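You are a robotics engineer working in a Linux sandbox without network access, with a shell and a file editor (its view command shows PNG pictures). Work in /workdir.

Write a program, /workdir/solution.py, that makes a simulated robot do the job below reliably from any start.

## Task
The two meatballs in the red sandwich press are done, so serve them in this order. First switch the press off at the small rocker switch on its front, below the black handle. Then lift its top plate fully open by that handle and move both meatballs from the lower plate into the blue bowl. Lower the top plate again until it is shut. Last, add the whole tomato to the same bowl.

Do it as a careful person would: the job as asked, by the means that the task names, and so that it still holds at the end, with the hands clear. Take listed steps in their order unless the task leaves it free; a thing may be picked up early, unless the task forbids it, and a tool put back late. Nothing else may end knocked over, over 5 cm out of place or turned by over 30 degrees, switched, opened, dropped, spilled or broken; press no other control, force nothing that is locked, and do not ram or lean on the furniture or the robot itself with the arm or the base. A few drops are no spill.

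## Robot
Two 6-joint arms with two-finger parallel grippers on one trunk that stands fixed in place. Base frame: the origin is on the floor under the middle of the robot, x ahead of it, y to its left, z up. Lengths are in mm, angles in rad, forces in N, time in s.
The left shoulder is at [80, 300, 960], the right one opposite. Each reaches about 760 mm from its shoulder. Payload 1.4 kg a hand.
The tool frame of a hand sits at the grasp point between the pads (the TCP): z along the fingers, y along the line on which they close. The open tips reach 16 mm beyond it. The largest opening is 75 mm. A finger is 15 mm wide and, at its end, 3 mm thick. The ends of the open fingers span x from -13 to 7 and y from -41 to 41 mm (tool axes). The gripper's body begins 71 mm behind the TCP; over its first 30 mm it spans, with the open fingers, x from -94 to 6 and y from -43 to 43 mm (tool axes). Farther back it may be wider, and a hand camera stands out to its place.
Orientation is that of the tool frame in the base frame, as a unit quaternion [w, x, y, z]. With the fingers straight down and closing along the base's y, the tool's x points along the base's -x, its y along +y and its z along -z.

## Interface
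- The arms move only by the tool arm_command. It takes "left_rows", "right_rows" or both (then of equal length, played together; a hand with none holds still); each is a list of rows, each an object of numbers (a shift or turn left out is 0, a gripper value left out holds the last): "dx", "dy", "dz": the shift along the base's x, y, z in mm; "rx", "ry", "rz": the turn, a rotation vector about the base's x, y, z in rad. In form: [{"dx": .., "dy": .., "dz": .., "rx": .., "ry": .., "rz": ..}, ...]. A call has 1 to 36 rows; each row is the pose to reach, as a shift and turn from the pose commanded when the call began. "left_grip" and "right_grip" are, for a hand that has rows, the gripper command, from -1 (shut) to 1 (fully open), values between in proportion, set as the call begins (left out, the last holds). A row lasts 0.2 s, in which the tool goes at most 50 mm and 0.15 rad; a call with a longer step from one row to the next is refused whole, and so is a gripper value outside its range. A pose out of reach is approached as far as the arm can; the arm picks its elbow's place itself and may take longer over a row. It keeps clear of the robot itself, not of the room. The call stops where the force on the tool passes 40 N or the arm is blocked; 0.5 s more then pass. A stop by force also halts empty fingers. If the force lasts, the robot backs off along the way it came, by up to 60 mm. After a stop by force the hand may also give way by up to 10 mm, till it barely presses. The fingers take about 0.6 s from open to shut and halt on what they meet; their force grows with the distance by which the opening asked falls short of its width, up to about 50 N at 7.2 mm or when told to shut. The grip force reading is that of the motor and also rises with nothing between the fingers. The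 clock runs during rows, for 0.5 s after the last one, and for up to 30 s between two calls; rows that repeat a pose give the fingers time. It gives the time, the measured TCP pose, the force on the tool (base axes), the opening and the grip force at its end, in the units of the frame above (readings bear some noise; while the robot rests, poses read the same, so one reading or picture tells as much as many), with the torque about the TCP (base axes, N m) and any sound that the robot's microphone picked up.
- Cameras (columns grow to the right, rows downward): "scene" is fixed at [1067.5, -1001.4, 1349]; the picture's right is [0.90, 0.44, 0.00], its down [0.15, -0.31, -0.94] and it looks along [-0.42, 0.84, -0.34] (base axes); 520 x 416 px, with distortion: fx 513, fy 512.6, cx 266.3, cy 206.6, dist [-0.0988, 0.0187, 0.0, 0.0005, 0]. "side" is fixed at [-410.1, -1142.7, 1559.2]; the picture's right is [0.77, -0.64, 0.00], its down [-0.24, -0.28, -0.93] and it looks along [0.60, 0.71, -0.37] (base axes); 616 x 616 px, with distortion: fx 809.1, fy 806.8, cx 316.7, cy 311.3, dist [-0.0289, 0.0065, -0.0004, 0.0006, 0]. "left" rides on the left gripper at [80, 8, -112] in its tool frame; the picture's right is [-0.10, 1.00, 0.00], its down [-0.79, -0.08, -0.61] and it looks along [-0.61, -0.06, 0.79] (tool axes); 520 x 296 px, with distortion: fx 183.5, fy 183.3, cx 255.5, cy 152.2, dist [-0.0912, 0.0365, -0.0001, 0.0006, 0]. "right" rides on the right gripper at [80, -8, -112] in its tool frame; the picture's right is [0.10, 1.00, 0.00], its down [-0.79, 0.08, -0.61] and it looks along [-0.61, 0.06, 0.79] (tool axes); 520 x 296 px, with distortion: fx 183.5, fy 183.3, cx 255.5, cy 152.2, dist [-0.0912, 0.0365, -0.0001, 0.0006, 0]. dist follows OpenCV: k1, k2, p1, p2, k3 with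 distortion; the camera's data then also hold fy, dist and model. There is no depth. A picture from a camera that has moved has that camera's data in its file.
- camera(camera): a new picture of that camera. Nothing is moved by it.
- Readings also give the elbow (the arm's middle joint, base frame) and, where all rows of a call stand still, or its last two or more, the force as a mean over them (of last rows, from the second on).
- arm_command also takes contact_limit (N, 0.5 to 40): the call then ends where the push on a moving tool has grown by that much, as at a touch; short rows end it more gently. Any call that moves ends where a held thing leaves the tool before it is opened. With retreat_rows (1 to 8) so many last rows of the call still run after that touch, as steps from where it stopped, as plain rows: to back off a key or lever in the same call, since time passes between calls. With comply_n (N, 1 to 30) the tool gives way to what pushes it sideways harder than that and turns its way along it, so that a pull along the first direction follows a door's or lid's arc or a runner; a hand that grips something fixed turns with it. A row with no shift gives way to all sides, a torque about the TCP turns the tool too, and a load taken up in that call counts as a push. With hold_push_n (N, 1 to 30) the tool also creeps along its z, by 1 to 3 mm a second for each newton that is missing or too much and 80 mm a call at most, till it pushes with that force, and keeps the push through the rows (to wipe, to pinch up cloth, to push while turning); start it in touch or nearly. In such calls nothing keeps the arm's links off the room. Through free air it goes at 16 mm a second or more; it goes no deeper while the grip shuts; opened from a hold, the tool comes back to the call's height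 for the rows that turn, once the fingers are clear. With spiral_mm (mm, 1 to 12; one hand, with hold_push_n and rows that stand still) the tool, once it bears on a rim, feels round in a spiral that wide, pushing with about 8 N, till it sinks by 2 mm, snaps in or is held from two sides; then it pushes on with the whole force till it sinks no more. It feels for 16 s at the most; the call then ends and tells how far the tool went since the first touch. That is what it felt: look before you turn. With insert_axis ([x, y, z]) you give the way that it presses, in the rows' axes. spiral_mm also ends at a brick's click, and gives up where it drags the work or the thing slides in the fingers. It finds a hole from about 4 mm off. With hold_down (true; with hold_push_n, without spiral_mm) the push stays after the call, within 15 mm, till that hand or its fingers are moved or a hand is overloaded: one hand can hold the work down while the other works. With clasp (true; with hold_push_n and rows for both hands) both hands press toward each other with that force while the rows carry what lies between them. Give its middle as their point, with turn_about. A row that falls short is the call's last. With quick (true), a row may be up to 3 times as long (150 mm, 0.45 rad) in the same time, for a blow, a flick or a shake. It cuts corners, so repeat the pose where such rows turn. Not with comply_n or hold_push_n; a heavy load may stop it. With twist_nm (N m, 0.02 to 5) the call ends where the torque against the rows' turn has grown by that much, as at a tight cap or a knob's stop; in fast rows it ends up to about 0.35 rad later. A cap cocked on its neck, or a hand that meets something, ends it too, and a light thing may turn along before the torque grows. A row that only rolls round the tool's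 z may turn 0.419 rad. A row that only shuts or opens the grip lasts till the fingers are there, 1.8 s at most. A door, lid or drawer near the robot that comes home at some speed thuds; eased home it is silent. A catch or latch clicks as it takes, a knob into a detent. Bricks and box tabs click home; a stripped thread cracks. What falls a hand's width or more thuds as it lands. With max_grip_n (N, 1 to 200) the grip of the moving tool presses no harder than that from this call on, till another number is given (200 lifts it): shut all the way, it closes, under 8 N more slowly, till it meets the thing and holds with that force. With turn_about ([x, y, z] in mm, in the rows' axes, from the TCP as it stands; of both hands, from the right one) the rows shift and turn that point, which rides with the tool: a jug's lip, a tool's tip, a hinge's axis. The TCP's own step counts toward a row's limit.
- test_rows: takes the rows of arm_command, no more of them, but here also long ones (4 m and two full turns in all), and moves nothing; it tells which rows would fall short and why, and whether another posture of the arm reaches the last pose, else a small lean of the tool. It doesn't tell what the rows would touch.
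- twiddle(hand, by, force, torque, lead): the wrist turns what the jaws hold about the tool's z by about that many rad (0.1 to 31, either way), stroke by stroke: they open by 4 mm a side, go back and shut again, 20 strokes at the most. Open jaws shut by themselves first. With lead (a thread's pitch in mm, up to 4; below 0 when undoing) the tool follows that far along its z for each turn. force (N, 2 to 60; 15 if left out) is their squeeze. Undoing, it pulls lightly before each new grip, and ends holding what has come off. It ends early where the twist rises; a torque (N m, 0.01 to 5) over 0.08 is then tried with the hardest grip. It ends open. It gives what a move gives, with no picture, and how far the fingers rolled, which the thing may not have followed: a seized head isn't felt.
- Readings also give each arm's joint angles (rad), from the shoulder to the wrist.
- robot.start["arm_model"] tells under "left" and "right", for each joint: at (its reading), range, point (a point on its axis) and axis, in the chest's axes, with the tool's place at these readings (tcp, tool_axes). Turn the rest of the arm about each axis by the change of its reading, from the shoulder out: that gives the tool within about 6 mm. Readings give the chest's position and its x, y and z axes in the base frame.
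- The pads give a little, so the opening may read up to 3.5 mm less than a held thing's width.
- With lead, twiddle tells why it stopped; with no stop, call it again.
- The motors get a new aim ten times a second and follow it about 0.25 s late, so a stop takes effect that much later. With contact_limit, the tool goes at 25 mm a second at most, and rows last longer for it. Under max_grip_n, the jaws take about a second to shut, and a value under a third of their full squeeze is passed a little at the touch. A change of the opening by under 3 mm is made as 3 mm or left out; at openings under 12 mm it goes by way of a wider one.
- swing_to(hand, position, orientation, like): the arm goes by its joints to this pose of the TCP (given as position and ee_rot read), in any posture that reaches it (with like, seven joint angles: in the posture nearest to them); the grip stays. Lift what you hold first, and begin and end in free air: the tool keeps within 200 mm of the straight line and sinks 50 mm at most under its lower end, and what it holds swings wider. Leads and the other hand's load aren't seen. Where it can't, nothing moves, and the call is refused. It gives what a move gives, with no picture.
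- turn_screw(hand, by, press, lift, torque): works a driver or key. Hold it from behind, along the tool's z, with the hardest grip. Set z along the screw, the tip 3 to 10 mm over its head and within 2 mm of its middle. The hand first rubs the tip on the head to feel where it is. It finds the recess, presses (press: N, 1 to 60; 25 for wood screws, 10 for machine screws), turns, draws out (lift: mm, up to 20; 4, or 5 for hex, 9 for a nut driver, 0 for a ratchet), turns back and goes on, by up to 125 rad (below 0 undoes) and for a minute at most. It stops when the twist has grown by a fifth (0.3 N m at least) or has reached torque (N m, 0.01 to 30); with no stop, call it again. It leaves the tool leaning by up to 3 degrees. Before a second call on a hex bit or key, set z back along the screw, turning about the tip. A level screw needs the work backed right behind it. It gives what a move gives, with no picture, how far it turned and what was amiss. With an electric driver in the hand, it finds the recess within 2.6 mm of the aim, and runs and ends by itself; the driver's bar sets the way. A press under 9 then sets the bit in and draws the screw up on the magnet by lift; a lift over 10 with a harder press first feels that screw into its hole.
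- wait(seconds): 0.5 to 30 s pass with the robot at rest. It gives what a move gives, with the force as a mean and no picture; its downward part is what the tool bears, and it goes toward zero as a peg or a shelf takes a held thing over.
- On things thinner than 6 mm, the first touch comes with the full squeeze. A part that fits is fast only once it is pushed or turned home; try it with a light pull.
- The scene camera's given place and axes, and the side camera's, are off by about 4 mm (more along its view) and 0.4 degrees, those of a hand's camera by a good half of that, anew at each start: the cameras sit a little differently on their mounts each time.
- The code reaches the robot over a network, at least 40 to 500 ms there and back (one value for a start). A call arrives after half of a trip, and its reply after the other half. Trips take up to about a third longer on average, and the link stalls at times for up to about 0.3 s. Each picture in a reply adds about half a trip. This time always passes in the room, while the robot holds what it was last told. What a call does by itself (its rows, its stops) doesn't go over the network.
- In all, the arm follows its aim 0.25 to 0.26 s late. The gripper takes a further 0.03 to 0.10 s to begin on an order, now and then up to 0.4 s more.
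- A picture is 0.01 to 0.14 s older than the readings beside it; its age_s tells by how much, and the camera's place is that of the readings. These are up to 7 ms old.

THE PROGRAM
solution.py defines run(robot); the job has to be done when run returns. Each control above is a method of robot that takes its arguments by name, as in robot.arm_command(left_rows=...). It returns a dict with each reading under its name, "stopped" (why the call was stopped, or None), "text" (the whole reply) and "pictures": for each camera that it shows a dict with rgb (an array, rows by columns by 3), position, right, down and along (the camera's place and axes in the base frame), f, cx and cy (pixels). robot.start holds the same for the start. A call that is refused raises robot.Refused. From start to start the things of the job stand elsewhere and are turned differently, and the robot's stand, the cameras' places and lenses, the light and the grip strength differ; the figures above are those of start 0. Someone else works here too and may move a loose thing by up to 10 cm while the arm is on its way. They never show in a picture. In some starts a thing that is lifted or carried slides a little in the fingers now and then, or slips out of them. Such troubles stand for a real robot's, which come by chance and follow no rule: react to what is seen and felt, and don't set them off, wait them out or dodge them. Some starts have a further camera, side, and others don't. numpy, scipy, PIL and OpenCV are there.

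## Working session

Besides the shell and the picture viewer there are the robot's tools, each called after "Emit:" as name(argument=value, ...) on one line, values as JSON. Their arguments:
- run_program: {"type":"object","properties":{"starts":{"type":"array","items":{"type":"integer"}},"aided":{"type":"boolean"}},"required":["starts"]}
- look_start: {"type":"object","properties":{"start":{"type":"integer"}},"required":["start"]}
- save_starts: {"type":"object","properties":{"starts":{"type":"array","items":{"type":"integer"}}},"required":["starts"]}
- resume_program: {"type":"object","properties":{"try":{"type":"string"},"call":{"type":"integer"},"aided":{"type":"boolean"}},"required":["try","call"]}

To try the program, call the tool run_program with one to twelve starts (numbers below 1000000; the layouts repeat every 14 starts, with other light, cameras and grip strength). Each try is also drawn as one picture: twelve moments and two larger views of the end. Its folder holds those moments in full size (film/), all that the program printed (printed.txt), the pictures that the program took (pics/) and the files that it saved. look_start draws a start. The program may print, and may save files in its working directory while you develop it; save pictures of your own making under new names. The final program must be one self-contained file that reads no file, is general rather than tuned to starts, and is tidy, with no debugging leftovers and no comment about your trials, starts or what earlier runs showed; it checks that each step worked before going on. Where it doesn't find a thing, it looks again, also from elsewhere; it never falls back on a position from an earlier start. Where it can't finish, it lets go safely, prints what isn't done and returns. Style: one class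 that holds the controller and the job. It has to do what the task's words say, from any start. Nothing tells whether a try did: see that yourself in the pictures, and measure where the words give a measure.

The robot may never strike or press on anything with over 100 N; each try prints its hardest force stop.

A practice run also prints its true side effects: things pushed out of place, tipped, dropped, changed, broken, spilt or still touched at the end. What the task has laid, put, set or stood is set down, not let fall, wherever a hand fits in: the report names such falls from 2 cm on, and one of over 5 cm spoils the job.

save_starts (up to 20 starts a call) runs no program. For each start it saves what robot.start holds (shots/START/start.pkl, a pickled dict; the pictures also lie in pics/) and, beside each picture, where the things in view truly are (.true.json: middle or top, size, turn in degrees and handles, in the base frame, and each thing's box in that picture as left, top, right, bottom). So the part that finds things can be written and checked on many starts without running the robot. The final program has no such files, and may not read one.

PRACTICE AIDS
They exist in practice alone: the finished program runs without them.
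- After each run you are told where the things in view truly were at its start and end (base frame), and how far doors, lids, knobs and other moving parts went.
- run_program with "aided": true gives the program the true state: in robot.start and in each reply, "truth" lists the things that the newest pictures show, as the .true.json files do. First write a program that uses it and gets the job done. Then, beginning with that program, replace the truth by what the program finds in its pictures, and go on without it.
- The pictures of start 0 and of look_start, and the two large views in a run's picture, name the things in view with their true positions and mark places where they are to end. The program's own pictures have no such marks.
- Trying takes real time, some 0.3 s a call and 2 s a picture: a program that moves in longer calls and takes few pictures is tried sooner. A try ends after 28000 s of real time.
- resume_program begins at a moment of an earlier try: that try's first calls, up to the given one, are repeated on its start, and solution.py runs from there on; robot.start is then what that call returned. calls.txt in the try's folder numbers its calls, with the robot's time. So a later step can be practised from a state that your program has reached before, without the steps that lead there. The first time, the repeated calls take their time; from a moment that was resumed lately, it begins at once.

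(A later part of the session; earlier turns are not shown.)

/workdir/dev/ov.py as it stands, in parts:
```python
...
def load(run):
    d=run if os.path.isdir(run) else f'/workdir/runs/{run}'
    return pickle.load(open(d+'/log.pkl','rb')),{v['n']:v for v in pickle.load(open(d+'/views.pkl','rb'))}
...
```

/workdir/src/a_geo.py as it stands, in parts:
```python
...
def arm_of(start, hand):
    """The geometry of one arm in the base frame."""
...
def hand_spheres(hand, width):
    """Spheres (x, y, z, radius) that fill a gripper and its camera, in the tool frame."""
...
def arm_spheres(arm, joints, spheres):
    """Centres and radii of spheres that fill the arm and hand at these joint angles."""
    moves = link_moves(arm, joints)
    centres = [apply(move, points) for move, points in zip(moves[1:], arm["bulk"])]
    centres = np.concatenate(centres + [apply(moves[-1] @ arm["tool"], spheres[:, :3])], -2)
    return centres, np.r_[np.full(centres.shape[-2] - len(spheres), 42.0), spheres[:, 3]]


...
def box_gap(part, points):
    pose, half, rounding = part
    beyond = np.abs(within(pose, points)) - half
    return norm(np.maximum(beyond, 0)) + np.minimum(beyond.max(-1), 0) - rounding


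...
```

```bash
cd /workdir; ls dev runs | head -300 | column -c 200; cat dev/wrap.py dev/stub.py dev/ed.py dev/ov.py; cat build.sh
```

```text
import sys,pickle,time,traceback,re
sys.path.insert(0,'/workdir')
import numpy as np, cv2, job
from job import *
np.set_printoptions(precision=1,suppress=True,linewidth=200)
LOG=[];VIEWS=[];LAST=[None]
_fe=job.fit_edges
def fe(*a,**k):
    r=_fe(*a,**k)
    if len(r[0])==4: LAST[0]=r[0][3],r[2],r[3]
    return r
job.fit_edges=fe
class Spy:
    def __init__(s,r): s.r=r; s.start=r.start; s.Refused=r.Refused; LOG.append(('start',{},r.start)); s.truth={}; s.note(r.start); s.npic=0
    def note(s,o):
        s.now=o.get('truth',[])
        for t in s.now: s.truth[t['name']]=t
    def __getattr__(s,name):
        def f(**k):
            o=getattr(s.r,name)(**k); LOG.append((name,k,o)); s.note(o)
            if name!='camera':
                h='left' if 'left_rows' in k else 'right'
                extra=[l for l in o['text'].split('\n') if not re.match(r'(clock|left|right|chest|stops so)',l)]
                print(f"[{len(LOG)-1}] t={o['clock']} {h} n={len(k.get(h+'_rows',[]))} p={np.array(o[h+'_position'])} F={np.array(o[h+'_contact_force'])} w={o[h+'_grip_width']} f={o[h+'_finger_force']}",*extra, o['stopped'] or '')
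            return o
        return f
def true_press(truth):
    t=truth.get('sandwich press')
    return None if t is None else frame(spin(UP,np.radians(t['yaw'])),[*t['centre'][:2],t['foot_top_z'][0]])
class Dbg(Server):
    def fit_press(s,*a,**k):
        r=super().fit_press(*a,**k); s.fits=getattr(s,'fits',[])+[(int(r[2]),round(float(r[3]),2))]; return r
    def look(s,cam):
        s.fits=[]; before=s.state.copy(); cov=s.cov.copy(); t=time.process_time()
        T0=np.linalg.inv(s.press())@s.tool(cam) if cam in HANDS else None
        v=super().look(cam); v['n']=len(LOG)-1
        VIEWS.append(dict(n=v['n'],name=cam,before=before,cov=cov,state=s.state.copy(),things=dict(s.things),held=s.held,hold=s.hold,hand=s.hand,spreads=dict(s.spreads),angles=dict(s.angles),reading={k:x for k,x in s.reading.items() if k!='pictures'},aligned=v['aligned']))
        msg=f"[{v['n']}] look {cam} {s.fits} lid={np.degrees(s.state[4]):.1f}"
        tr=s.robot.truth
        if 'sandwich press plate' in tr: msg+=f" (true {tr['sandwich press plate']['now']}, sw {tr.get('sandwich press switch',{}).get('now')})"
        if cam in HANDS:
            T=np.linalg.inv(s.press())@s.tool(cam)
            msg+=f" tool@press {T[:3,3]} jump {T[:3,3]-T0[:3,3]} {np.degrees(turn_between(T0,T))} mount {s.state[MOUNT[cam]]}"
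        print(msg,f'cpu {time.process_time()-t:.1f}')
        return v
    def line_to(s,hand,tool,pace=12):
        d=norm((tool-s.tool(hand))[:3,3]); r=super().line_to(hand,tool,pace); s.target=(hand,tool,'line',d) if r else None; return r
    def travel(s,hand,tool,pace=36):
        d=norm((tool-s.tool(hand))[:3,3]); r=super().travel(hand,tool,pace); s.target=(hand,tool,'travel',d) if r else None; return r
    def nudge(s,*a): s.target=None; return super().nudge(*a)
    def swing_lid(s,*a): s.target=None; return super().swing_lid(*a)
    def view_of(s,cam,pic):
        v=super().view_of(cam,pic); t=getattr(s,'target',None)
        if t and t[0]==cam:
            e=(s.tool(cam)-t[1])[:3,3]; s.target=None
            print(f'    MISS {cam} {t[2]} {t[3]:.0f} bend {elbow_bend(s.arms[cam],s.angles[cam]):.2f} held {int(bool(s.held))} {e[0]:.1f} {e[1]:.1f} {e[2]:.1f}')
        return v
    def spot(s,view,name,places):
        LAST[0]=None; s.how='spot'; ok=super().spot(view,name,places); s.how=''
        if LAST[0] is None: print('    spot',name,view['name'],len(places),'nothing')
        return ok
    def gone(s,view,name):
        r=super().gone(view,name)
        if r: print('    GONE',name)
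        return r
    def measure(s,view,name,place,spread):
        ok=super().measure(view,name,place,spread); P=true_press(s.robot.truth); msg=''
        if ok:
            c=s.things[name]; msg=f'@press {within(s.press(),c)}'
            cand=[t for t in s.robot.now if name.split()[0] in t['name']]
            if cand and P is not None:
                e=[within(s.press(),c)-within(P,np.array(t['centre'])) for t in cand]; msg+=f' err {min(e,key=norm)}'
        print('   ',getattr(s,'how','') or 'confirm',name,view['name'],msg or 'FAILED',f'r{LAST[0][0]:+.1f} {LAST[0][1]} {LAST[0][2]:.2f}'); return ok
    def see_held(s,view):
        h=s.hold; super().see_held(view); print('    held',h,'->',s.hold,LAST[0][1:])
    def plan_pick(s,hand,name):
        a=super().plan_pick(hand,name); print('PLAN pick',hand,name,None if a is None else f'z {a[:3,2]*100} y {a[:3,1]*100}'); return a
    def plan_place(s,m,r):
        p=super().plan_place(m,r); print('PLAN place',None if p is None else f'z {p[:3,2]*100} y {p[:3,1]*100} at {apply(p,s.hold)-m} hold {s.hold}'); return p
    def plan_switch(s):
        a=super().plan_switch(); b=s.press()[:3,:3].T@a; print('PLAN switch z',b[:,2]*100,'y',b[:,1]*100); return a
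    def search(s,*a):
        t=time.process_time(); r=super().search(*a); print('   search merit',round(r[1],1),f'cpu {time.process_time()-t:.1f}'); return r
    def command(s,hand,aims,**k):
        r=super().command(hand,aims,**k)
        if hand=='right' and s.press_found and s.width('right')<3:
            T=s.tool('right'); d=within(s.press(),apply(T,s.leading_tip(T[:3,:3])))-ROCKER
            if norm(d)<40: print('      lead-rocker',d,'sw',s.robot.truth.get('sandwich press switch',{}).get('now'))
        return r
    def lamp_lit(s):
        r=super().lamp_lit(); print('LAMP',r,'sw',s.robot.truth.get('sandwich press switch',{}).get('now')); return r
    def let_go(s):
        traceback.print_exc(file=sys.stdout); super().let_go()
def main(robot,fn=None):
    import builtins,io,contextlib
    buf=open('debug.txt','w',buffering=1)
    with contextlib.redirect_stdout(buf):
        try:
            j=Dbg(Spy(robot)); (fn or Dbg.serve)(j)
        except Exception: traceback.print_exc(file=sys.stdout)
        finally: finish()
    buf.close()
    lines=open('debug.txt').read().split('\n')
    print('\n'.join(l[:200] for l in lines[-4:]), 'calls',len(LOG))
def finish():
    pickle.dump(LOG,open('log.pkl','wb')); pickle.dump(VIEWS,open('views.pkl','wb'))
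import sys; sys.path.insert(0,'/workdir/dev')
from wrap import *
def run(robot):
    main(robot)
A,B,C='/workdir/src/a_geo.py','/workdir/src/b_ctl.py','/workdir/src/c_job.py'
def sub(f,a,b):
    s=open(f).read(); assert s.count(a)==1,(a,s.count(a)); open(f,'w').write(s.replace(a,b))
import sys,pickle,types,os
sys.path.insert(0,'/workdir')
import numpy as np,cv2,job
from job import *
np.set_printoptions(precision=2,suppress=True,linewidth=200)
def load(run):
    d=run if os.path.isdir(run) else f'/workdir/runs/{run}'
    return pickle.load(open(d+'/log.pkl','rb')),{v['n']:v for v in pickle.load(open(d+'/views.pkl','rb'))}
def restore(L,v,after=True):
    j=Server(types.SimpleNamespace(start=L[0][2])); j.state=(v['state'] if after else v['before']).copy(); j.cov=v['cov'].copy(); j.things=dict(v['things']); j.held=v['held']; j.hold=v['hold']; j.hand=v.get('hand','right'); j.spreads=dict(v.get('spreads',{k:np.eye(2)*6 for k in j.things}))
    j.angles=dict(v['angles']); j.reading=v['reading']; j.press_found=True
    return j,j.view_of(v['name'],L[v['n']][2]['pictures'][v['name']])
def draw(j,view,sc=2,marks=True,gamma=0.7):
    im=(255*(view['rgb'][...,::-1]/255.)**gamma).astype(np.uint8)
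    hid=view['robot']|j.things_mask(view,j.things)
    im=cv2.resize(im,None,fx=sc,fy=sc,interpolation=cv2.INTER_CUBIC)
    if marks:
        cs,_=cv2.findContours(cv2.resize(hid.astype(np.uint8),None,fx=sc,fy=sc,interpolation=cv2.INTER_NEAREST),cv2.RETR_LIST,cv2.CHAIN_APPROX_SIMPLE); cv2.drawContours(im,cs,-1,(255,128,0),1)
        cam=j.camera_pose(view,j.state); K=np.linalg.inv(j.press())@cam
        X,N,C,_=press_edges(j.state[4],K[:3,3]); px=project(view,within(K,X)); ac=unit(project(view,within(K,X+.3*N))-px)
        sh,fo,se=edge_shifts(view,hid,px,ac,C,4)
        P=lambda p:tuple(int(x) for x in (p+.5)*sc)
        for p,a,s,f,e in zip(px,ac,sh,fo,se):
            if e:
                cv2.circle(im,P(p),1,(0,255,0) if f else (255,0,255),-1)
                if f: cv2.line(im,P(p),P(p+a*s),(0,255,255),1)
        for X,c in((ROCKER,(255,255,0)),(LAMP,(255,255,255))):
            x=within(K,X)
            if x[2]>0: cv2.drawMarker(im,P(project(view,x)),c,cv2.MARKER_CROSS,8)
        if view['name'] in HANDS:
            for p in project(view,within(j.mount(view['name'],j.state),finger_edges(j.width(view['name']))[0])): cv2.circle(im,P(p),1,(0,160,255),-1)
    return im
if __name__=='__main__':
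    L,V=load(sys.argv[1]); sc=float(sys.argv[2]); marks=int(sys.argv[3]); ims=[]
    for n in map(int,sys.argv[4:]):
        j,view=restore(L,V[n]); im=draw(j,view,sc,marks)
        if view['name'] in HANDS: im=np.ascontiguousarray(im[::-1,::-1])
        cv2.putText(im,str(n),(5,22),0,.8,(0,255,255),2); ims.append(im)
    cols=max(1,int(2100//ims[0].shape[1])); h=max(i.shape[0] for i in ims); w=max(i.shape[1] for i in ims)
    M=np.zeros((-(-len(ims)//cols)*h,min(cols,len(ims))*w,3),np.uint8)
    for k,i in enumerate(ims): M[k//cols*h:k//cols*h+i.shape[0],k%cols*w:k%cols*w+i.shape[1]]=i
    cv2.imwrite('/workdir/v/ov.png',M)
cd /workdir; cat src/a_geo.py src/b_ctl.py src/c_job.py > job.pybash: column: command not found
```

```bash
cd /workdir/dev; ls . ../runs | tr '\n' ' '; cat > blocked.py <<'EOF'
import sys,glob,pickle,re
from ov import *
out=[]
for d in sorted(glob.glob('/workdir/runs/0[12345]*')):
    try: L=pickle.load(open(d+'/log.pkl','rb'))
    except Exception as e: continue
    for n,(name,k,o) in enumerate(L):
        ks=[x for x in o if 'out of reach' in x]
        if ks:
            h=ks[0].split()[0]
            out.append((d.split('/')[-1],n,h,o[ks[0]],np.array(o[h+'_position']),np.array(o[h+'_joint angles']),len(k.get(h+'_rows',[])),{kk:L[0][2][kk] for kk in ('arm_model','chest axes','chest position')},o['text'],k))
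pickle.dump(out,open('blocked.pkl','wb'))
for r in out: print(r[0],r[1],r[2],r[4],r[6],str(r[3])[:200])
print(out[-1][8])
EOF
python blocked.py
```

```text
.: __pycache__ aims.py ball1.py balls.py bl.py bowl.py cal.pkl cal.py cambox.py col.py crop.py cst.py dbg.sh ed.py err.py fing.py fp.py geo.py held.py hts.py jj.py jump.py jump2.py kin.py lag.py lags.py lay.py lidplan.py miss.py moves.py near.py off1.py ov.py ovb.py plc.py rel.py rim.py rimv.py rock.py stiff.py stiff2.py stub.py stub_pile.py stub_shift.py summ.py sw.sh t1.py t2.py t3.py t4.py t5.py t6.py t7.py t_pile.py trk.py unal.py vis.py wrap.py  ../runs: 002_start1 003_start10 003_start12 003_start2 003_start3 004_start1 005_start2 005_start4 005_start8 006_start4 006_start8 007_start4 007_start8 008_start0 008_start4 008_start8 009_start1 009_start10 009_start11 009_start12 009_start13 009_start14 009_start2 009_start3 009_start5 009_start6 009_start7 009_start9 010_start3 011_start3 012_start7 013_start3 014_start3 015_start1 015_start11 015_start2 015_start3 015_start5 015_start9 016_start0 016_start1 016_start10 016_start12 016_start13 016_start2 016_start3 016_start4 016_start5 016_start7 016_start8 016_start9 017_start0 017_start11 017_start14 017_start15 017_start21 017_start23 017_start24 017_start26 017_start27 017_start28 017_start6 017_start7 018_start21 019_start21 020_start21 021_start21 022_start0 022_start15 022_start21 022_start28 022_start3 022_start7 023_start21 023_start3 024_start21 024_start23 024_start28 024_start30 024_start31 024_start33 024_start34 024_start35 024_start36 024_start40 024_start41 024_start42 025_start37 025_start38 025_start39 025_start43 025_start44 025_start46 026_start103 026_start113 027_start23 027_start30 027_start34 027_start37 027_start40 027_start42 028_start23 028_start30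 028_start34 028_start37 028_start40 028_start42 029_start40 030_start40 031_start47 031_start48 031_start49 031_start50 031_start51 031_start52 031_start53 031_start54 031_start55 031_start56 031_start57 031_start59 015_start2 32 left [302.2  97.7 877.5] 24 row 23 (row 23: the arm would meet the robot's body; short by 3.0 mm and 0.0 rad)
016_start1 140 left [316.5  98.5 877.9] 17 row 16 (row 16: the arm would meet the robot's body; short by 7.0 mm and 0.052 rad)
016_start13 170 left [384.   48.7 815.7] 8 row 8 (row 8: the arm would meet the robot's body; short by 5.0 mm and 0.0 rad)
016_start2 36 left [304.   97.5 871.8] 23 row 23 (row 23: the arm would meet the robot's body; short by 11.0 mm and 0.0 rad)
016_start2 145 left [327.1 106.2 812.9] 8 row 4 (row 4: the arm would meet the robot's body; short by 4.0 mm and 0.0 rad)
016_start2 148 left [326.   87.7 833.3] 16 row 4 (row 4: the arm would meet the robot's body; short by 8.0 mm and 0.07 rad)
016_start9 98 left [ 726.9  282.1 1089.3] 8 row 6 (row 6: the arm would meet the other arm; short by 4.0 mm and 0.0 rad)
017_start11 146 left [314.2  97.7 881.4] 17 row 16 (row 16: the arm would meet the robot's body; short by 8.0 mm and 0.052 rad)
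017_start15 146 left [315.6 101.2 880.2] 17 row 16 (row 16: the arm would meet the robot's body; short by 9.0 mm and 0.07 rad)
017_start24 142 left [324.6  71.1 830.4] 17 row 5 (row 5: the arm would meet the robot's body; short by 12.0 mm and 0.122 rad)
017_start27 156 left [384.4  55.3 815.6] 8 row 8 (row 8: the arm would meet the robot's body; short by 7.0 mm and 0.0 rad)
017_start6 147 left [324.9  24.6 839. ] 17 row 5 (row 5: the arm would meet the robot's body; short by 4.0 mm and 0.052 rad)
017_start7 157 left [315.3  88.9 880.7] 17 row 16 (row 16: the arm would meet the robot's body; short by 10.0 mm and 0.07 rad)
024_start23 166 left [307.1 134.  881.4] 16 row 14 (row 14: the arm would meet the robot's body; short by 18.0 mm and 0.087 rad)
024_start30 54 left [300.4 105.7 873.7] 21 row 21 (row 21: the arm would meet the robot's body; short by 14.0 mm and 0.0 rad)
024_start30 173 left [327.7 105.  811.7] 8 row 5 (row 5: the arm would meet the robot's body; short by 14.0 mm and 0.0 rad)
024_start30 176 left [325.9  92.3 826.1] 19 row 3 (row 3: the arm would meet the robot's body; short by 11.0 mm and 0.07 rad)
024_start30 178 left [325.9  92.2 826.2] 23 row 1 (row 1: the arm would meet the robot's body; short by 14.0 mm and 0.017 rad)
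024_start31 150 left [329.4  84.6 818.8] 11 row 1 (row 1: the arm would meet the robot's body; short by 6.0 mm and 0.017 rad)
024_start33 165 left [325.9  77.8 828.2] 17 row 5 (row 5: the arm would meet the robot's body; short by 11.0 mm and 0.14 rad)
024_start34 159 left [325.5  23.5 846.1] 17 row 6 (row 6: the arm would meet the robot's body; short by 11.0 mm and 0.122 rad)
024_start35 152 left [315.   92.8 878.1] 17 row 16 (row 16: the arm would meet the robot's body; short by 8.0 mm and 0.052 rad)
024_start36 147 left [319.9 126.1 882.2] 16 row 14 (row 14: the arm would meet the robot's body; short by 10.0 mm and 0.087 rad)
025_start37 184 left [386.7  56.9 820.9] 8 row 8 (row 8: the arm would meet the robot's body; short by 5.0 mm and 0.0 rad)
025_start38 178 left [324.1  84.1 824.3] 15 row 3 (row 3: the arm would meet the robot's body; short by 5.0 mm and 0.052 rad)
025_start44 11 right [388.4 -51.7 821.8] 13 row 12 (row 12: the arm would meet the robot's body; short by 19.0 mm and 0.017 rad)
025_start44 35 right [397.9 -50.9 816.9] 5 row 5 (row 5: the arm would meet the robot's body; short by 8.0 mm and 0.0 rad)
025_start44 186 left [327.4 115.5 817.7] 8 row 4 (row 4: the arm would meet the robot's body; short by 6.0 mm and 0.0 rad)
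025_start44 189 left [327.1 114.7 819.1] 14 row 1 (row 1: the arm would meet the robot's body; short by 7.0 mm and 0.035 rad)
025_start44 191 left [327.  114.9 819.1] 26 row 1 (row 1: the arm would meet the robot's body; short by 12.0 mm and 0.017 rad)
025_start46 176 left [323.6  83.9 831. ] 13 row 2 (row 2: the arm would meet the robot's body; short by 6.0 mm and 0.035 rad)
027_start23 159 left [317.6 101.8 875.6] 17 row 16 (row 16: the arm would meet the robot's body; short by 9.0 mm and 0.07 rad)
027_start30 35 left [299.3  99.3 878. ] 24 row 23 (row 23: the arm would meet the robot's body; short by 9.0 mm and 0.0 rad)
027_start30 54 left [ 652.3  340.1 1092.7] 7 row 6 (row 6: the arm can't take that pose from this posture; short by 4.0 mm and 0.0 rad)
027_start30 156 left [326.1 106.5 812.1] 8 row 5 (row 5: the arm would meet the robot's body; short by 14.0 mm and 0.0 rad)
027_start30 159 left [326.3  88.9 829.6] 19 row 4 (row 4: the arm would meet the robot's body; short by 7.0 mm and 0.07 rad)
027_start34 157 left [324.9  25.2 846.4] 17 row 6 (row 6: the arm would meet the robot's body; short by 10.0 mm and 0.122 rad)
027_start37 152 left [316.  101.2 878.9] 17 row 16 (row 16: the arm would meet the robot's body; short by 11.0 mm and 0.087 rad)
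028_start23 161 left [317.7 100.7 876.5] 17 row 16 (row 16: the arm would meet the robot's body; short by 9.0 mm and 0.07 rad)
028_start30 40 left [300.9  98.4 875. ] 24 row 23 (row 23: the arm would meet the robot's body; short by 9.0 mm and 0.0 rad)
028_start30 161 left [328.4 105.  811.8] 8 row 5 (row 5: the arm would meet the robot's body; short by 13.0 mm and 0.0 rad)
031_start49 160 left [317.   96.7 872.9] 17 row 16 (row 16: the arm would meet the robot's body; short by 9.0 mm and 0.07 rad)
031_start51 165 left [315.6 103.2 876.5] 17 row 16 (row 16: the arm would meet the robot's body; short by 9.0 mm and 0.07 rad)
031_start52 163 left [240.1  41.9 877.3] 11 row 7 (row 7: the arm would meet the robot's body; short by 21.0 mm and 0.087 rad)
031_start59 153 left [326.4  86.9 827. ] 11 row 2 (row 2: the arm would meet the robot's body; short by 8.0 mm and 0.035 rad)
clock: 237.1
left_position: [326.4, 86.9, 827.0]
left_ee_rot: [0.372, 0.375, 0.67, 0.522]
left_contact_force: [0.1, -0.3, -2.3]
left_ft_torque: [0.0, -0.06, -0.02]
left_grip_width: 74.9
left_finger_force: 0.1
left_joint angles: [1.166, 0.834, 0.0, 1.915, 0.593, 2.958, 0.311]
left_elbow: [145.1, 102.0, 1136.9]
left hand out of reach, approached as far as the arm can: row 2 (row 2: the arm would meet the robot's body; short by 8.0 mm and 0.035 rad)
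right_position: [357.2, -414.5, 993.1]
right_ee_rot: [0.211, 0.178, 0.96, -0.045]
right_contact_force: [2.0, -0.9, 0.1]
right_ft_torque: [-0.06, 0.04, 0.02]
right_grip_width: 74.9
right_finger_force: 0.0
right_joint angles: [-0.361, -0.056, 0.0, 1.843, 0.92, 1.583, 0.002]
right_elbow: [65.0, -302.1, 1224.0]
left joints allow a turn about the tool's z of: [0.0, -1.745]
chest position: [0.0, 0.0, 959.9]
chest axes: [[1.0, 0.0, 0.0], [0.0, 1.0, 0.0], [0.0, 0.0, 1.0]]
```

View /workdir/start0/pics/000_scene.png

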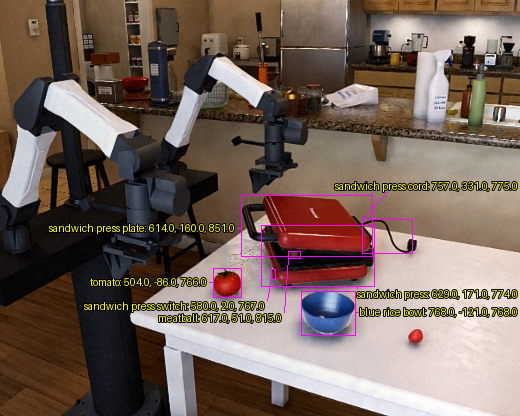

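View /workdir/start0/pics/000_side.png

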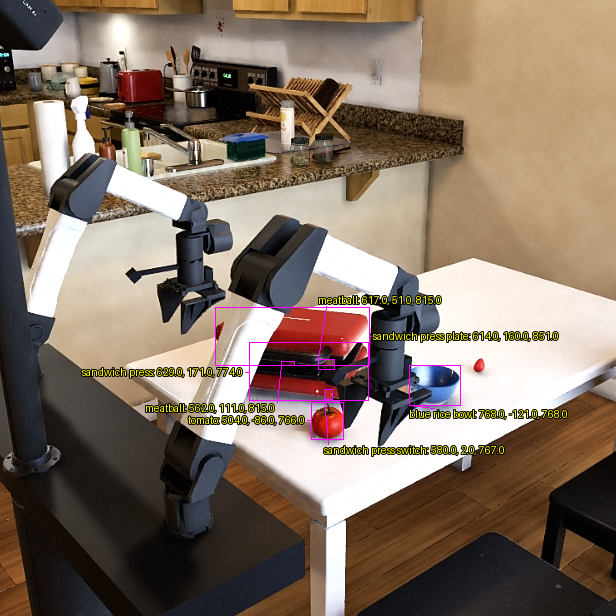

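```bash
cd /workdir/dev; cat > beam.py <<'EOF'
from ov import *
import json
S=pickle.load(open('/workdir/shots/0/start.pkl','rb'))
def ray(cam,u,v):
    p=S['pictures'][cam]; K=np.array([[p['f'],0,p['cx']],[0,p['fy'],p['cy']],[0,0,1]])
    x=cv2.undistortPoints(np.array([[[u,v]]],float),K,np.array(p['dist']))[0,0]
    return np.array(p['position']),x[0]*np.array(p['right'])+x[1]*np.array(p['down'])+np.array(p['along'])
def at_z(cam,u,v,z):
    o,d=ray(cam,u,v); return o+d*(z-o[2])/d[2]
for z in (880,890,893,900):
    print(z,at_z('side',304,542,z),at_z('side',208,590,z),at_z('side',55,345,z),at_z('scene',218,173,z),at_z('scene',100,255,z))
a=arm_of(S,'left'); print(a['point'],a['axis'],a['range'],a['lengths'],a['wrist'])
for cam in('scene','side'):
    im=(255*(S['pictures'][cam]['rgb'][...,::-1]/255.)**0.5).astype(np.uint8); im=cv2.resize(im,None,fx=2,fy=2,interpolation=cv2.INTER_CUBIC)
    cv2.imwrite(f'/workdir/v/b_{cam}.png',im)
EOF
python beam.py
```

```text
880 [ 142.53 -456.47  880.  ] [  -6.1  -453.62  880.  ] [152.95 372.05 880.  ] [209.61 375.17 880.  ] [ 309.74 -275.04  880.  ]
890 [ 134.39 -466.57  890.  ] [ -12.05 -463.77  890.  ] [144.66 349.75 890.  ] [227.9  345.81 890.  ] [ 325.89 -290.53  890.  ]
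893 [ 131.95 -469.61  893.  ] [ -13.84 -466.81  893.  ] [142.17 343.06 893.  ] [233.39 337.01 893.  ] [ 330.74 -295.17  893.  ]
900 [ 126.25 -476.68  900.  ] [ -18.   -473.91  900.  ] [136.37 327.45 900.  ] [246.19 316.46 900.  ] [ 342.05 -306.01  900.  ]
[[  59.8  299.9  919.2]
 [  79.8  300.   960.1]
 [ 198.2  300.4 1196. ]
 [ 440.7  301.4 1126.4]
 [ 480.4  301.6 1052.5]
 [ 441.1  301.2 1017.1]] [[ 0.    0.   -1.  ]
 [-0.    1.    0.  ]
 [-0.    1.    0.  ]
 [-0.    1.    0.  ]
 [ 1.    0.    0.  ]
 [-0.    0.01  1.  ]] [[-2.58  3.02]
 [-1.54  2.06]
 [ 0.03  3.05]
 [-1.54  1.54]
 [ 0.03  3.11]
 [-2.06  2.06]] [263.95 252.29  74.04] [ -44.09    0.02 -166.3 ]
```

View /workdir/v/b_side.png

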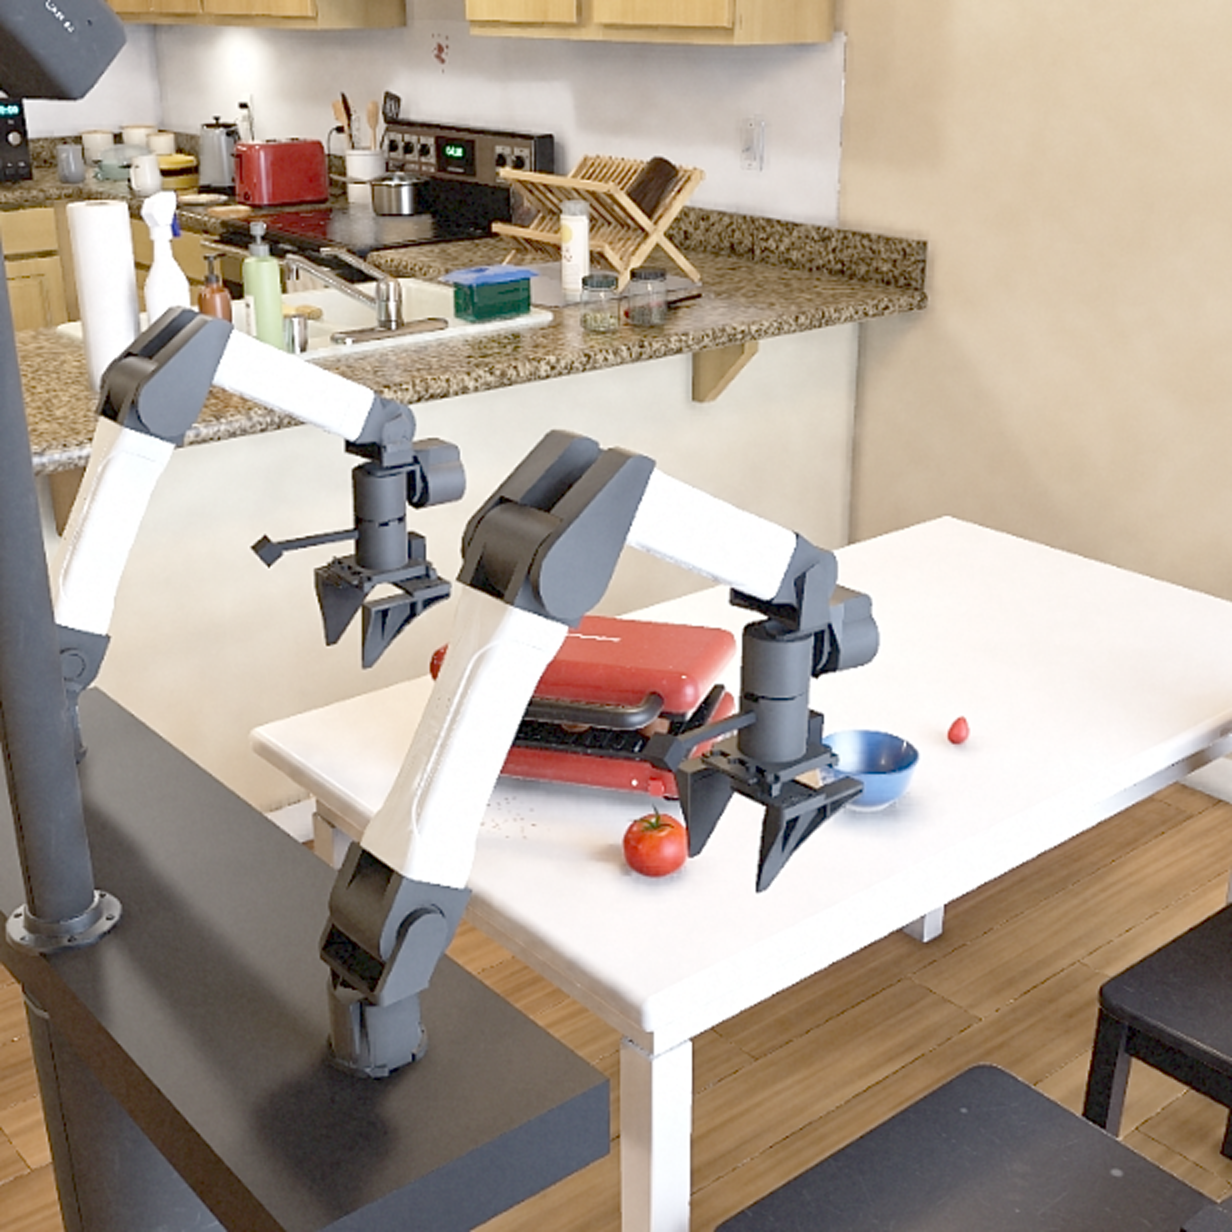

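View /workdir/v/b_scene.png

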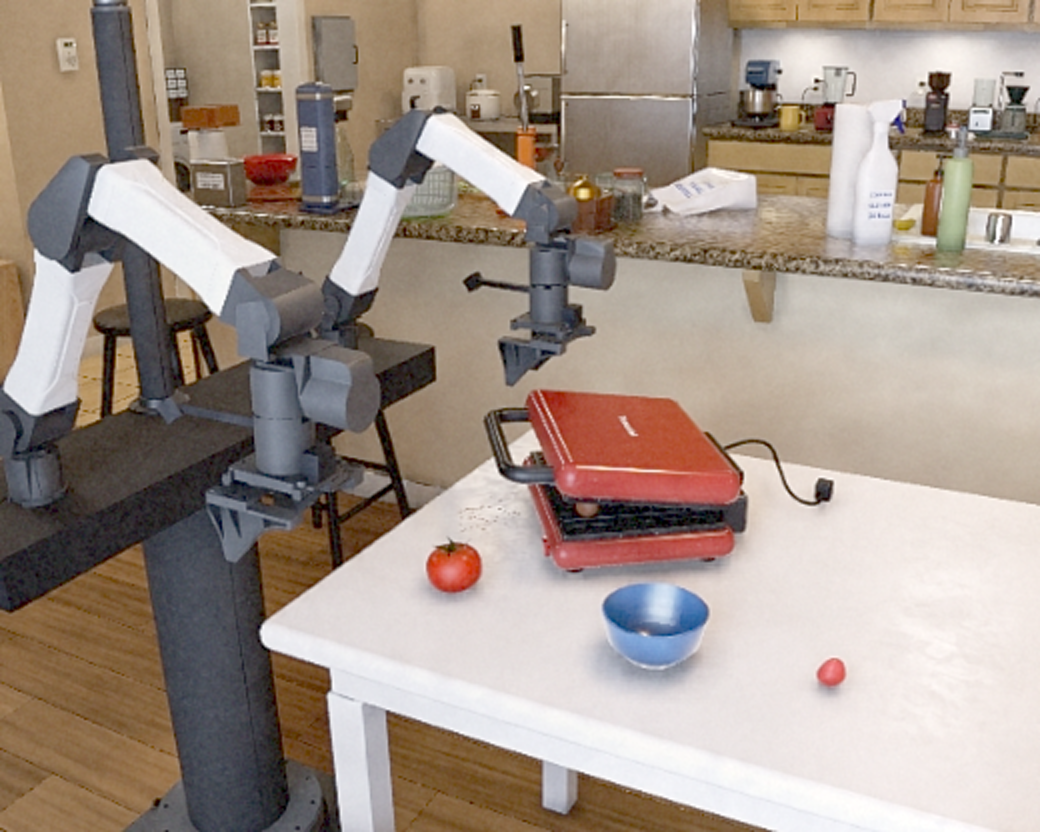

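```bash
cd /workdir/dev; cat >> beam.py <<'EOF'
print('mast',at_z('side',31,457,893),at_z('scene',80,203,893),'scene corner',at_z('scene',217,173,893))
o,d=ray('side',304,577); print('bottom',o+d*(132-o[0])/d[0])
B=pickle.load(open('blocked.pkl','rb'))
beam=box((-60,-470,835),(135,470,893),0); mast=box((-30,-30,893),(30,30,1700),30)
for r in B:
    if 'body' not in r[3]: continue
    arm=arm_of(r[7],r[2]); q=r[5][JOINTS]
    c,rad=arm_spheres(arm,q,hand_spheres(r[2],75))
    g=box_gap(beam,c)-rad; m=box_gap(mast,c)-rad; g[:2]=999
    print(r[0],r[1],r[2],'beam %.0f'%g.min(),g.argmin(),c[g.argmin()].round(),'mast %.0f'%m.min(),m.argmin(),c[m.argmin()].round(),q.round(2))
EOF
python beam.py | tail -46
```

```text
 [-2.06  2.06]] [263.95 252.29  74.04] [ -44.09    0.02 -166.3 ]
mast [-60.97 -40.42 893.  ] [ 48.1  -72.99 893.  ] scene corner [230.52 335.61 893.  ]
bottom [ 132.   -468.97  835.74]
015_start2 32 left beam 10 85 [159. 121. 909.] mast 89 9 [ 150.   58. 1094.] [1.21 0.74 1.86 1.08 2.91 0.56]
016_start1 140 left beam 28 85 [182. 156. 858.] mast 166 14 [ 175.  161. 1014.] [ 0.88 -0.15  2.8  -0.53  2.06  0.24]
016_start13 170 left beam 29 12 [206.  22. 902.] mast 120 7 [ 173.   84. 1100.] [ 1.09  1.01  2.03 -0.97  2.98 -1.1 ]
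016_start2 36 left beam 9 85 [161. 121. 902.] mast 90 9 [ 151.   59. 1093.] [1.21 0.75 1.87 1.03 2.91 0.54]
016_start2 145 left beam 29 85 [183. 127. 840.] mast 108 8 [ 166.   70. 1084.] [1.14 0.92 1.89 0.69 2.98 0.36]
016_start2 148 left beam 27 85 [181. 105. 857.] mast 107 8 [ 159.   83. 1112.] [1.14 0.8  1.84 0.79 2.86 0.5 ]
017_start11 146 left beam 26 85 [180. 158. 862.] mast 167 14 [ 174.  163. 1017.] [ 0.87 -0.18  2.8  -0.5   2.03  0.23]
017_start15 146 left beam 27 85 [181. 159. 861.] mast 166 14 [ 175.  162. 1016.] [ 0.88 -0.17  2.8  -0.5   2.06  0.23]
017_start24 142 left beam 26 85 [180.  93. 853.] mast 102 8 [ 154.   81. 1114.] [1.16 0.8  1.82 0.74 2.84 0.48]
017_start27 156 left beam 30 12 [207.  26. 899.] mast 123 6 [ 175.   84. 1099.] [ 1.08  1.02  2.05 -1.01  2.99 -1.14]
017_start6 147 left beam 25 85 [179.  49. 848.] mast 89 8 [ 149.   62. 1104.] [1.21 0.87 1.61 0.9  2.85 0.65]
017_start7 157 left beam 27 85 [181. 146. 860.] mast 159 14 [ 175.  152. 1016.] [ 0.91 -0.13  2.77 -0.51  2.09  0.26]
024_start23 166 left beam 21 85 [175. 200. 875.] mast 164 15 [ 198.  129. 1030.] [ 0.89 -0.26  2.8  -0.32  2.14  0.05]
024_start30 54 left beam 7 85 [158. 127. 906.] mast 91 9 [ 150.   63. 1095.] [1.21 0.73 1.9  1.05 2.89 0.56]
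024_start30 173 left beam 30 85 [184. 127. 838.] mast 108 8 [ 166.   70. 1083.] [1.14 0.92 1.89 0.68 2.98 0.36]
024_start30 176 left beam 27 85 [181. 115. 847.] mast 105 8 [ 159.   77. 1101.] [1.15 0.85 1.87 0.72 2.94 0.44]
024_start30 178 left beam 27 85 [181. 115. 847.] mast 105 8 [ 159.   77. 1101.] [1.15 0.85 1.87 0.72 2.94 0.44]
024_start31 150 left beam 28 14 [205. -36. 881.] mast 102 8 [ 161.   67. 1087.] [1.16 0.92 1.84 0.68 3.   0.38]
024_start33 165 left beam 26 85 [180. 102. 839.] mast 102 9 [ 161.   66. 1089.] [1.16 0.75 1.93 0.56 2.87 0.46]
024_start34 159 left beam 26 85 [180.  48. 852.] mast 89 8 [ 148.   65. 1110.] [1.21 0.84 1.62 0.89 2.85 0.65]
024_start35 152 left beam 27 85 [181. 151. 858.] mast 161 14 [ 175.  154. 1014.] [ 0.9  -0.13  2.78 -0.52  2.08  0.24]
024_start36 147 left beam 27 85 [181. 172. 857.] mast 165 14 [ 169.  166. 1012.] [ 0.89 -0.18  2.83 -0.53  2.21  0.2 ]
025_start37 184 left beam 30 12 [207.  31. 902.] mast 124 7 [ 176.   87. 1102.] [ 1.07  1.    2.07 -1.08  2.97 -1.18]
025_start38 178 left beam 26 14 [201. -32. 906.] mast 101 9 [ 163.   57. 1075.] [1.17 0.82 1.9  0.62 2.9  0.34]
025_start44 11 right beam 9 13 [ 185. -131.  901.] mast 155 10 [ 182. -135. 1027.] [ 0.93  0.75  2.59 -1.4   2.05 -1.4 ]
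025_start44 35 right beam 16 13 [ 193. -130.  894.] mast 161 7 [ 188. -137. 1146.] [ 0.9   0.79  2.56 -1.43  2.02 -1.4 ]
025_start44 186 left beam 30 85 [184. 137. 844.] mast 111 8 [ 165.   79. 1093.] [1.13 0.88 1.96 0.59 2.99 0.29]
025_start44 189 left beam 29 85 [183. 136. 845.] mast 111 8 [ 166.   78. 1092.] [1.13 0.88 1.94 0.64 2.98 0.33]
025_start44 191 left beam 29 85 [183. 136. 845.] mast 111 8 [ 166.   78. 1092.] [1.13 0.88 1.94 0.64 2.98 0.33]
025_start46 176 left beam 23 14 [199. -34. 902.] mast 99 8 [ 153.   76. 1103.] [1.18 0.84 1.88 0.67 2.95 0.34]
027_start23 159 left beam 27 85 [181. 155. 857.] mast 164 14 [ 176.  157. 1013.] [ 0.89 -0.13  2.79 -0.51  2.1   0.25]
027_start30 35 left beam 8 85 [157. 123. 909.] mast 88 9 [ 147.   63. 1099.] [1.22 0.72 1.88 1.06 2.89 0.57]
027_start30 156 left beam 29 85 [183. 126. 840.] mast 108 8 [ 167.   69. 1082.] [1.14 0.93 1.87 0.73 2.97 0.39]
027_start30 159 left beam 27 85 [181. 107. 850.] mast 107 8 [ 160.   81. 1108.] [1.14 0.82 1.84 0.78 2.88 0.52]
027_start34 157 left beam 25 85 [179.  50. 853.] mast 90 8 [ 147.   66. 1111.] [1.21 0.84 1.63 0.88 2.86 0.65]
027_start37 152 left beam 26 85 [180. 156. 858.] mast 161 14 [ 172.  156. 1013.] [ 0.91 -0.14  2.79 -0.52  2.13  0.23]
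028_start23 161 left beam 28 85 [182. 155. 856.] mast 162 14 [ 175.  156. 1012.] [ 0.9  -0.13  2.79 -0.53  2.12  0.24]
028_start30 40 left beam 7 85 [158. 123. 904.] mast 88 9 [ 147.   64. 1099.] [1.22 0.72 1.9  1.01 2.9  0.55]
028_start30 161 left beam 31 85 [185. 128. 838.] mast 108 8 [ 165.   72. 1086.] [1.14 0.91 1.91 0.62 2.98 0.31]
031_start49 160 left beam 28 85 [182. 155. 854.] mast 165 14 [ 177.  158. 1010.] [ 0.88 -0.12  2.79 -0.54  2.06  0.23]
031_start51 165 left beam 26 85 [180. 158. 858.] mast 165 14 [ 174.  160. 1014.] [ 0.88 -0.15  2.8  -0.51  2.09  0.24]
031_start52 163 left beam -2 85 [104.  91. 910.] mast 37 11 [ 106.   22. 1093.] [1.4  0.5  1.94 0.87 2.65 0.6 ]
031_start59 153 left beam 24 14 [201. -28. 898.] mast 102 8 [ 155.   79. 1103.] [1.17 0.83 1.92 0.59 2.96 0.31]
```

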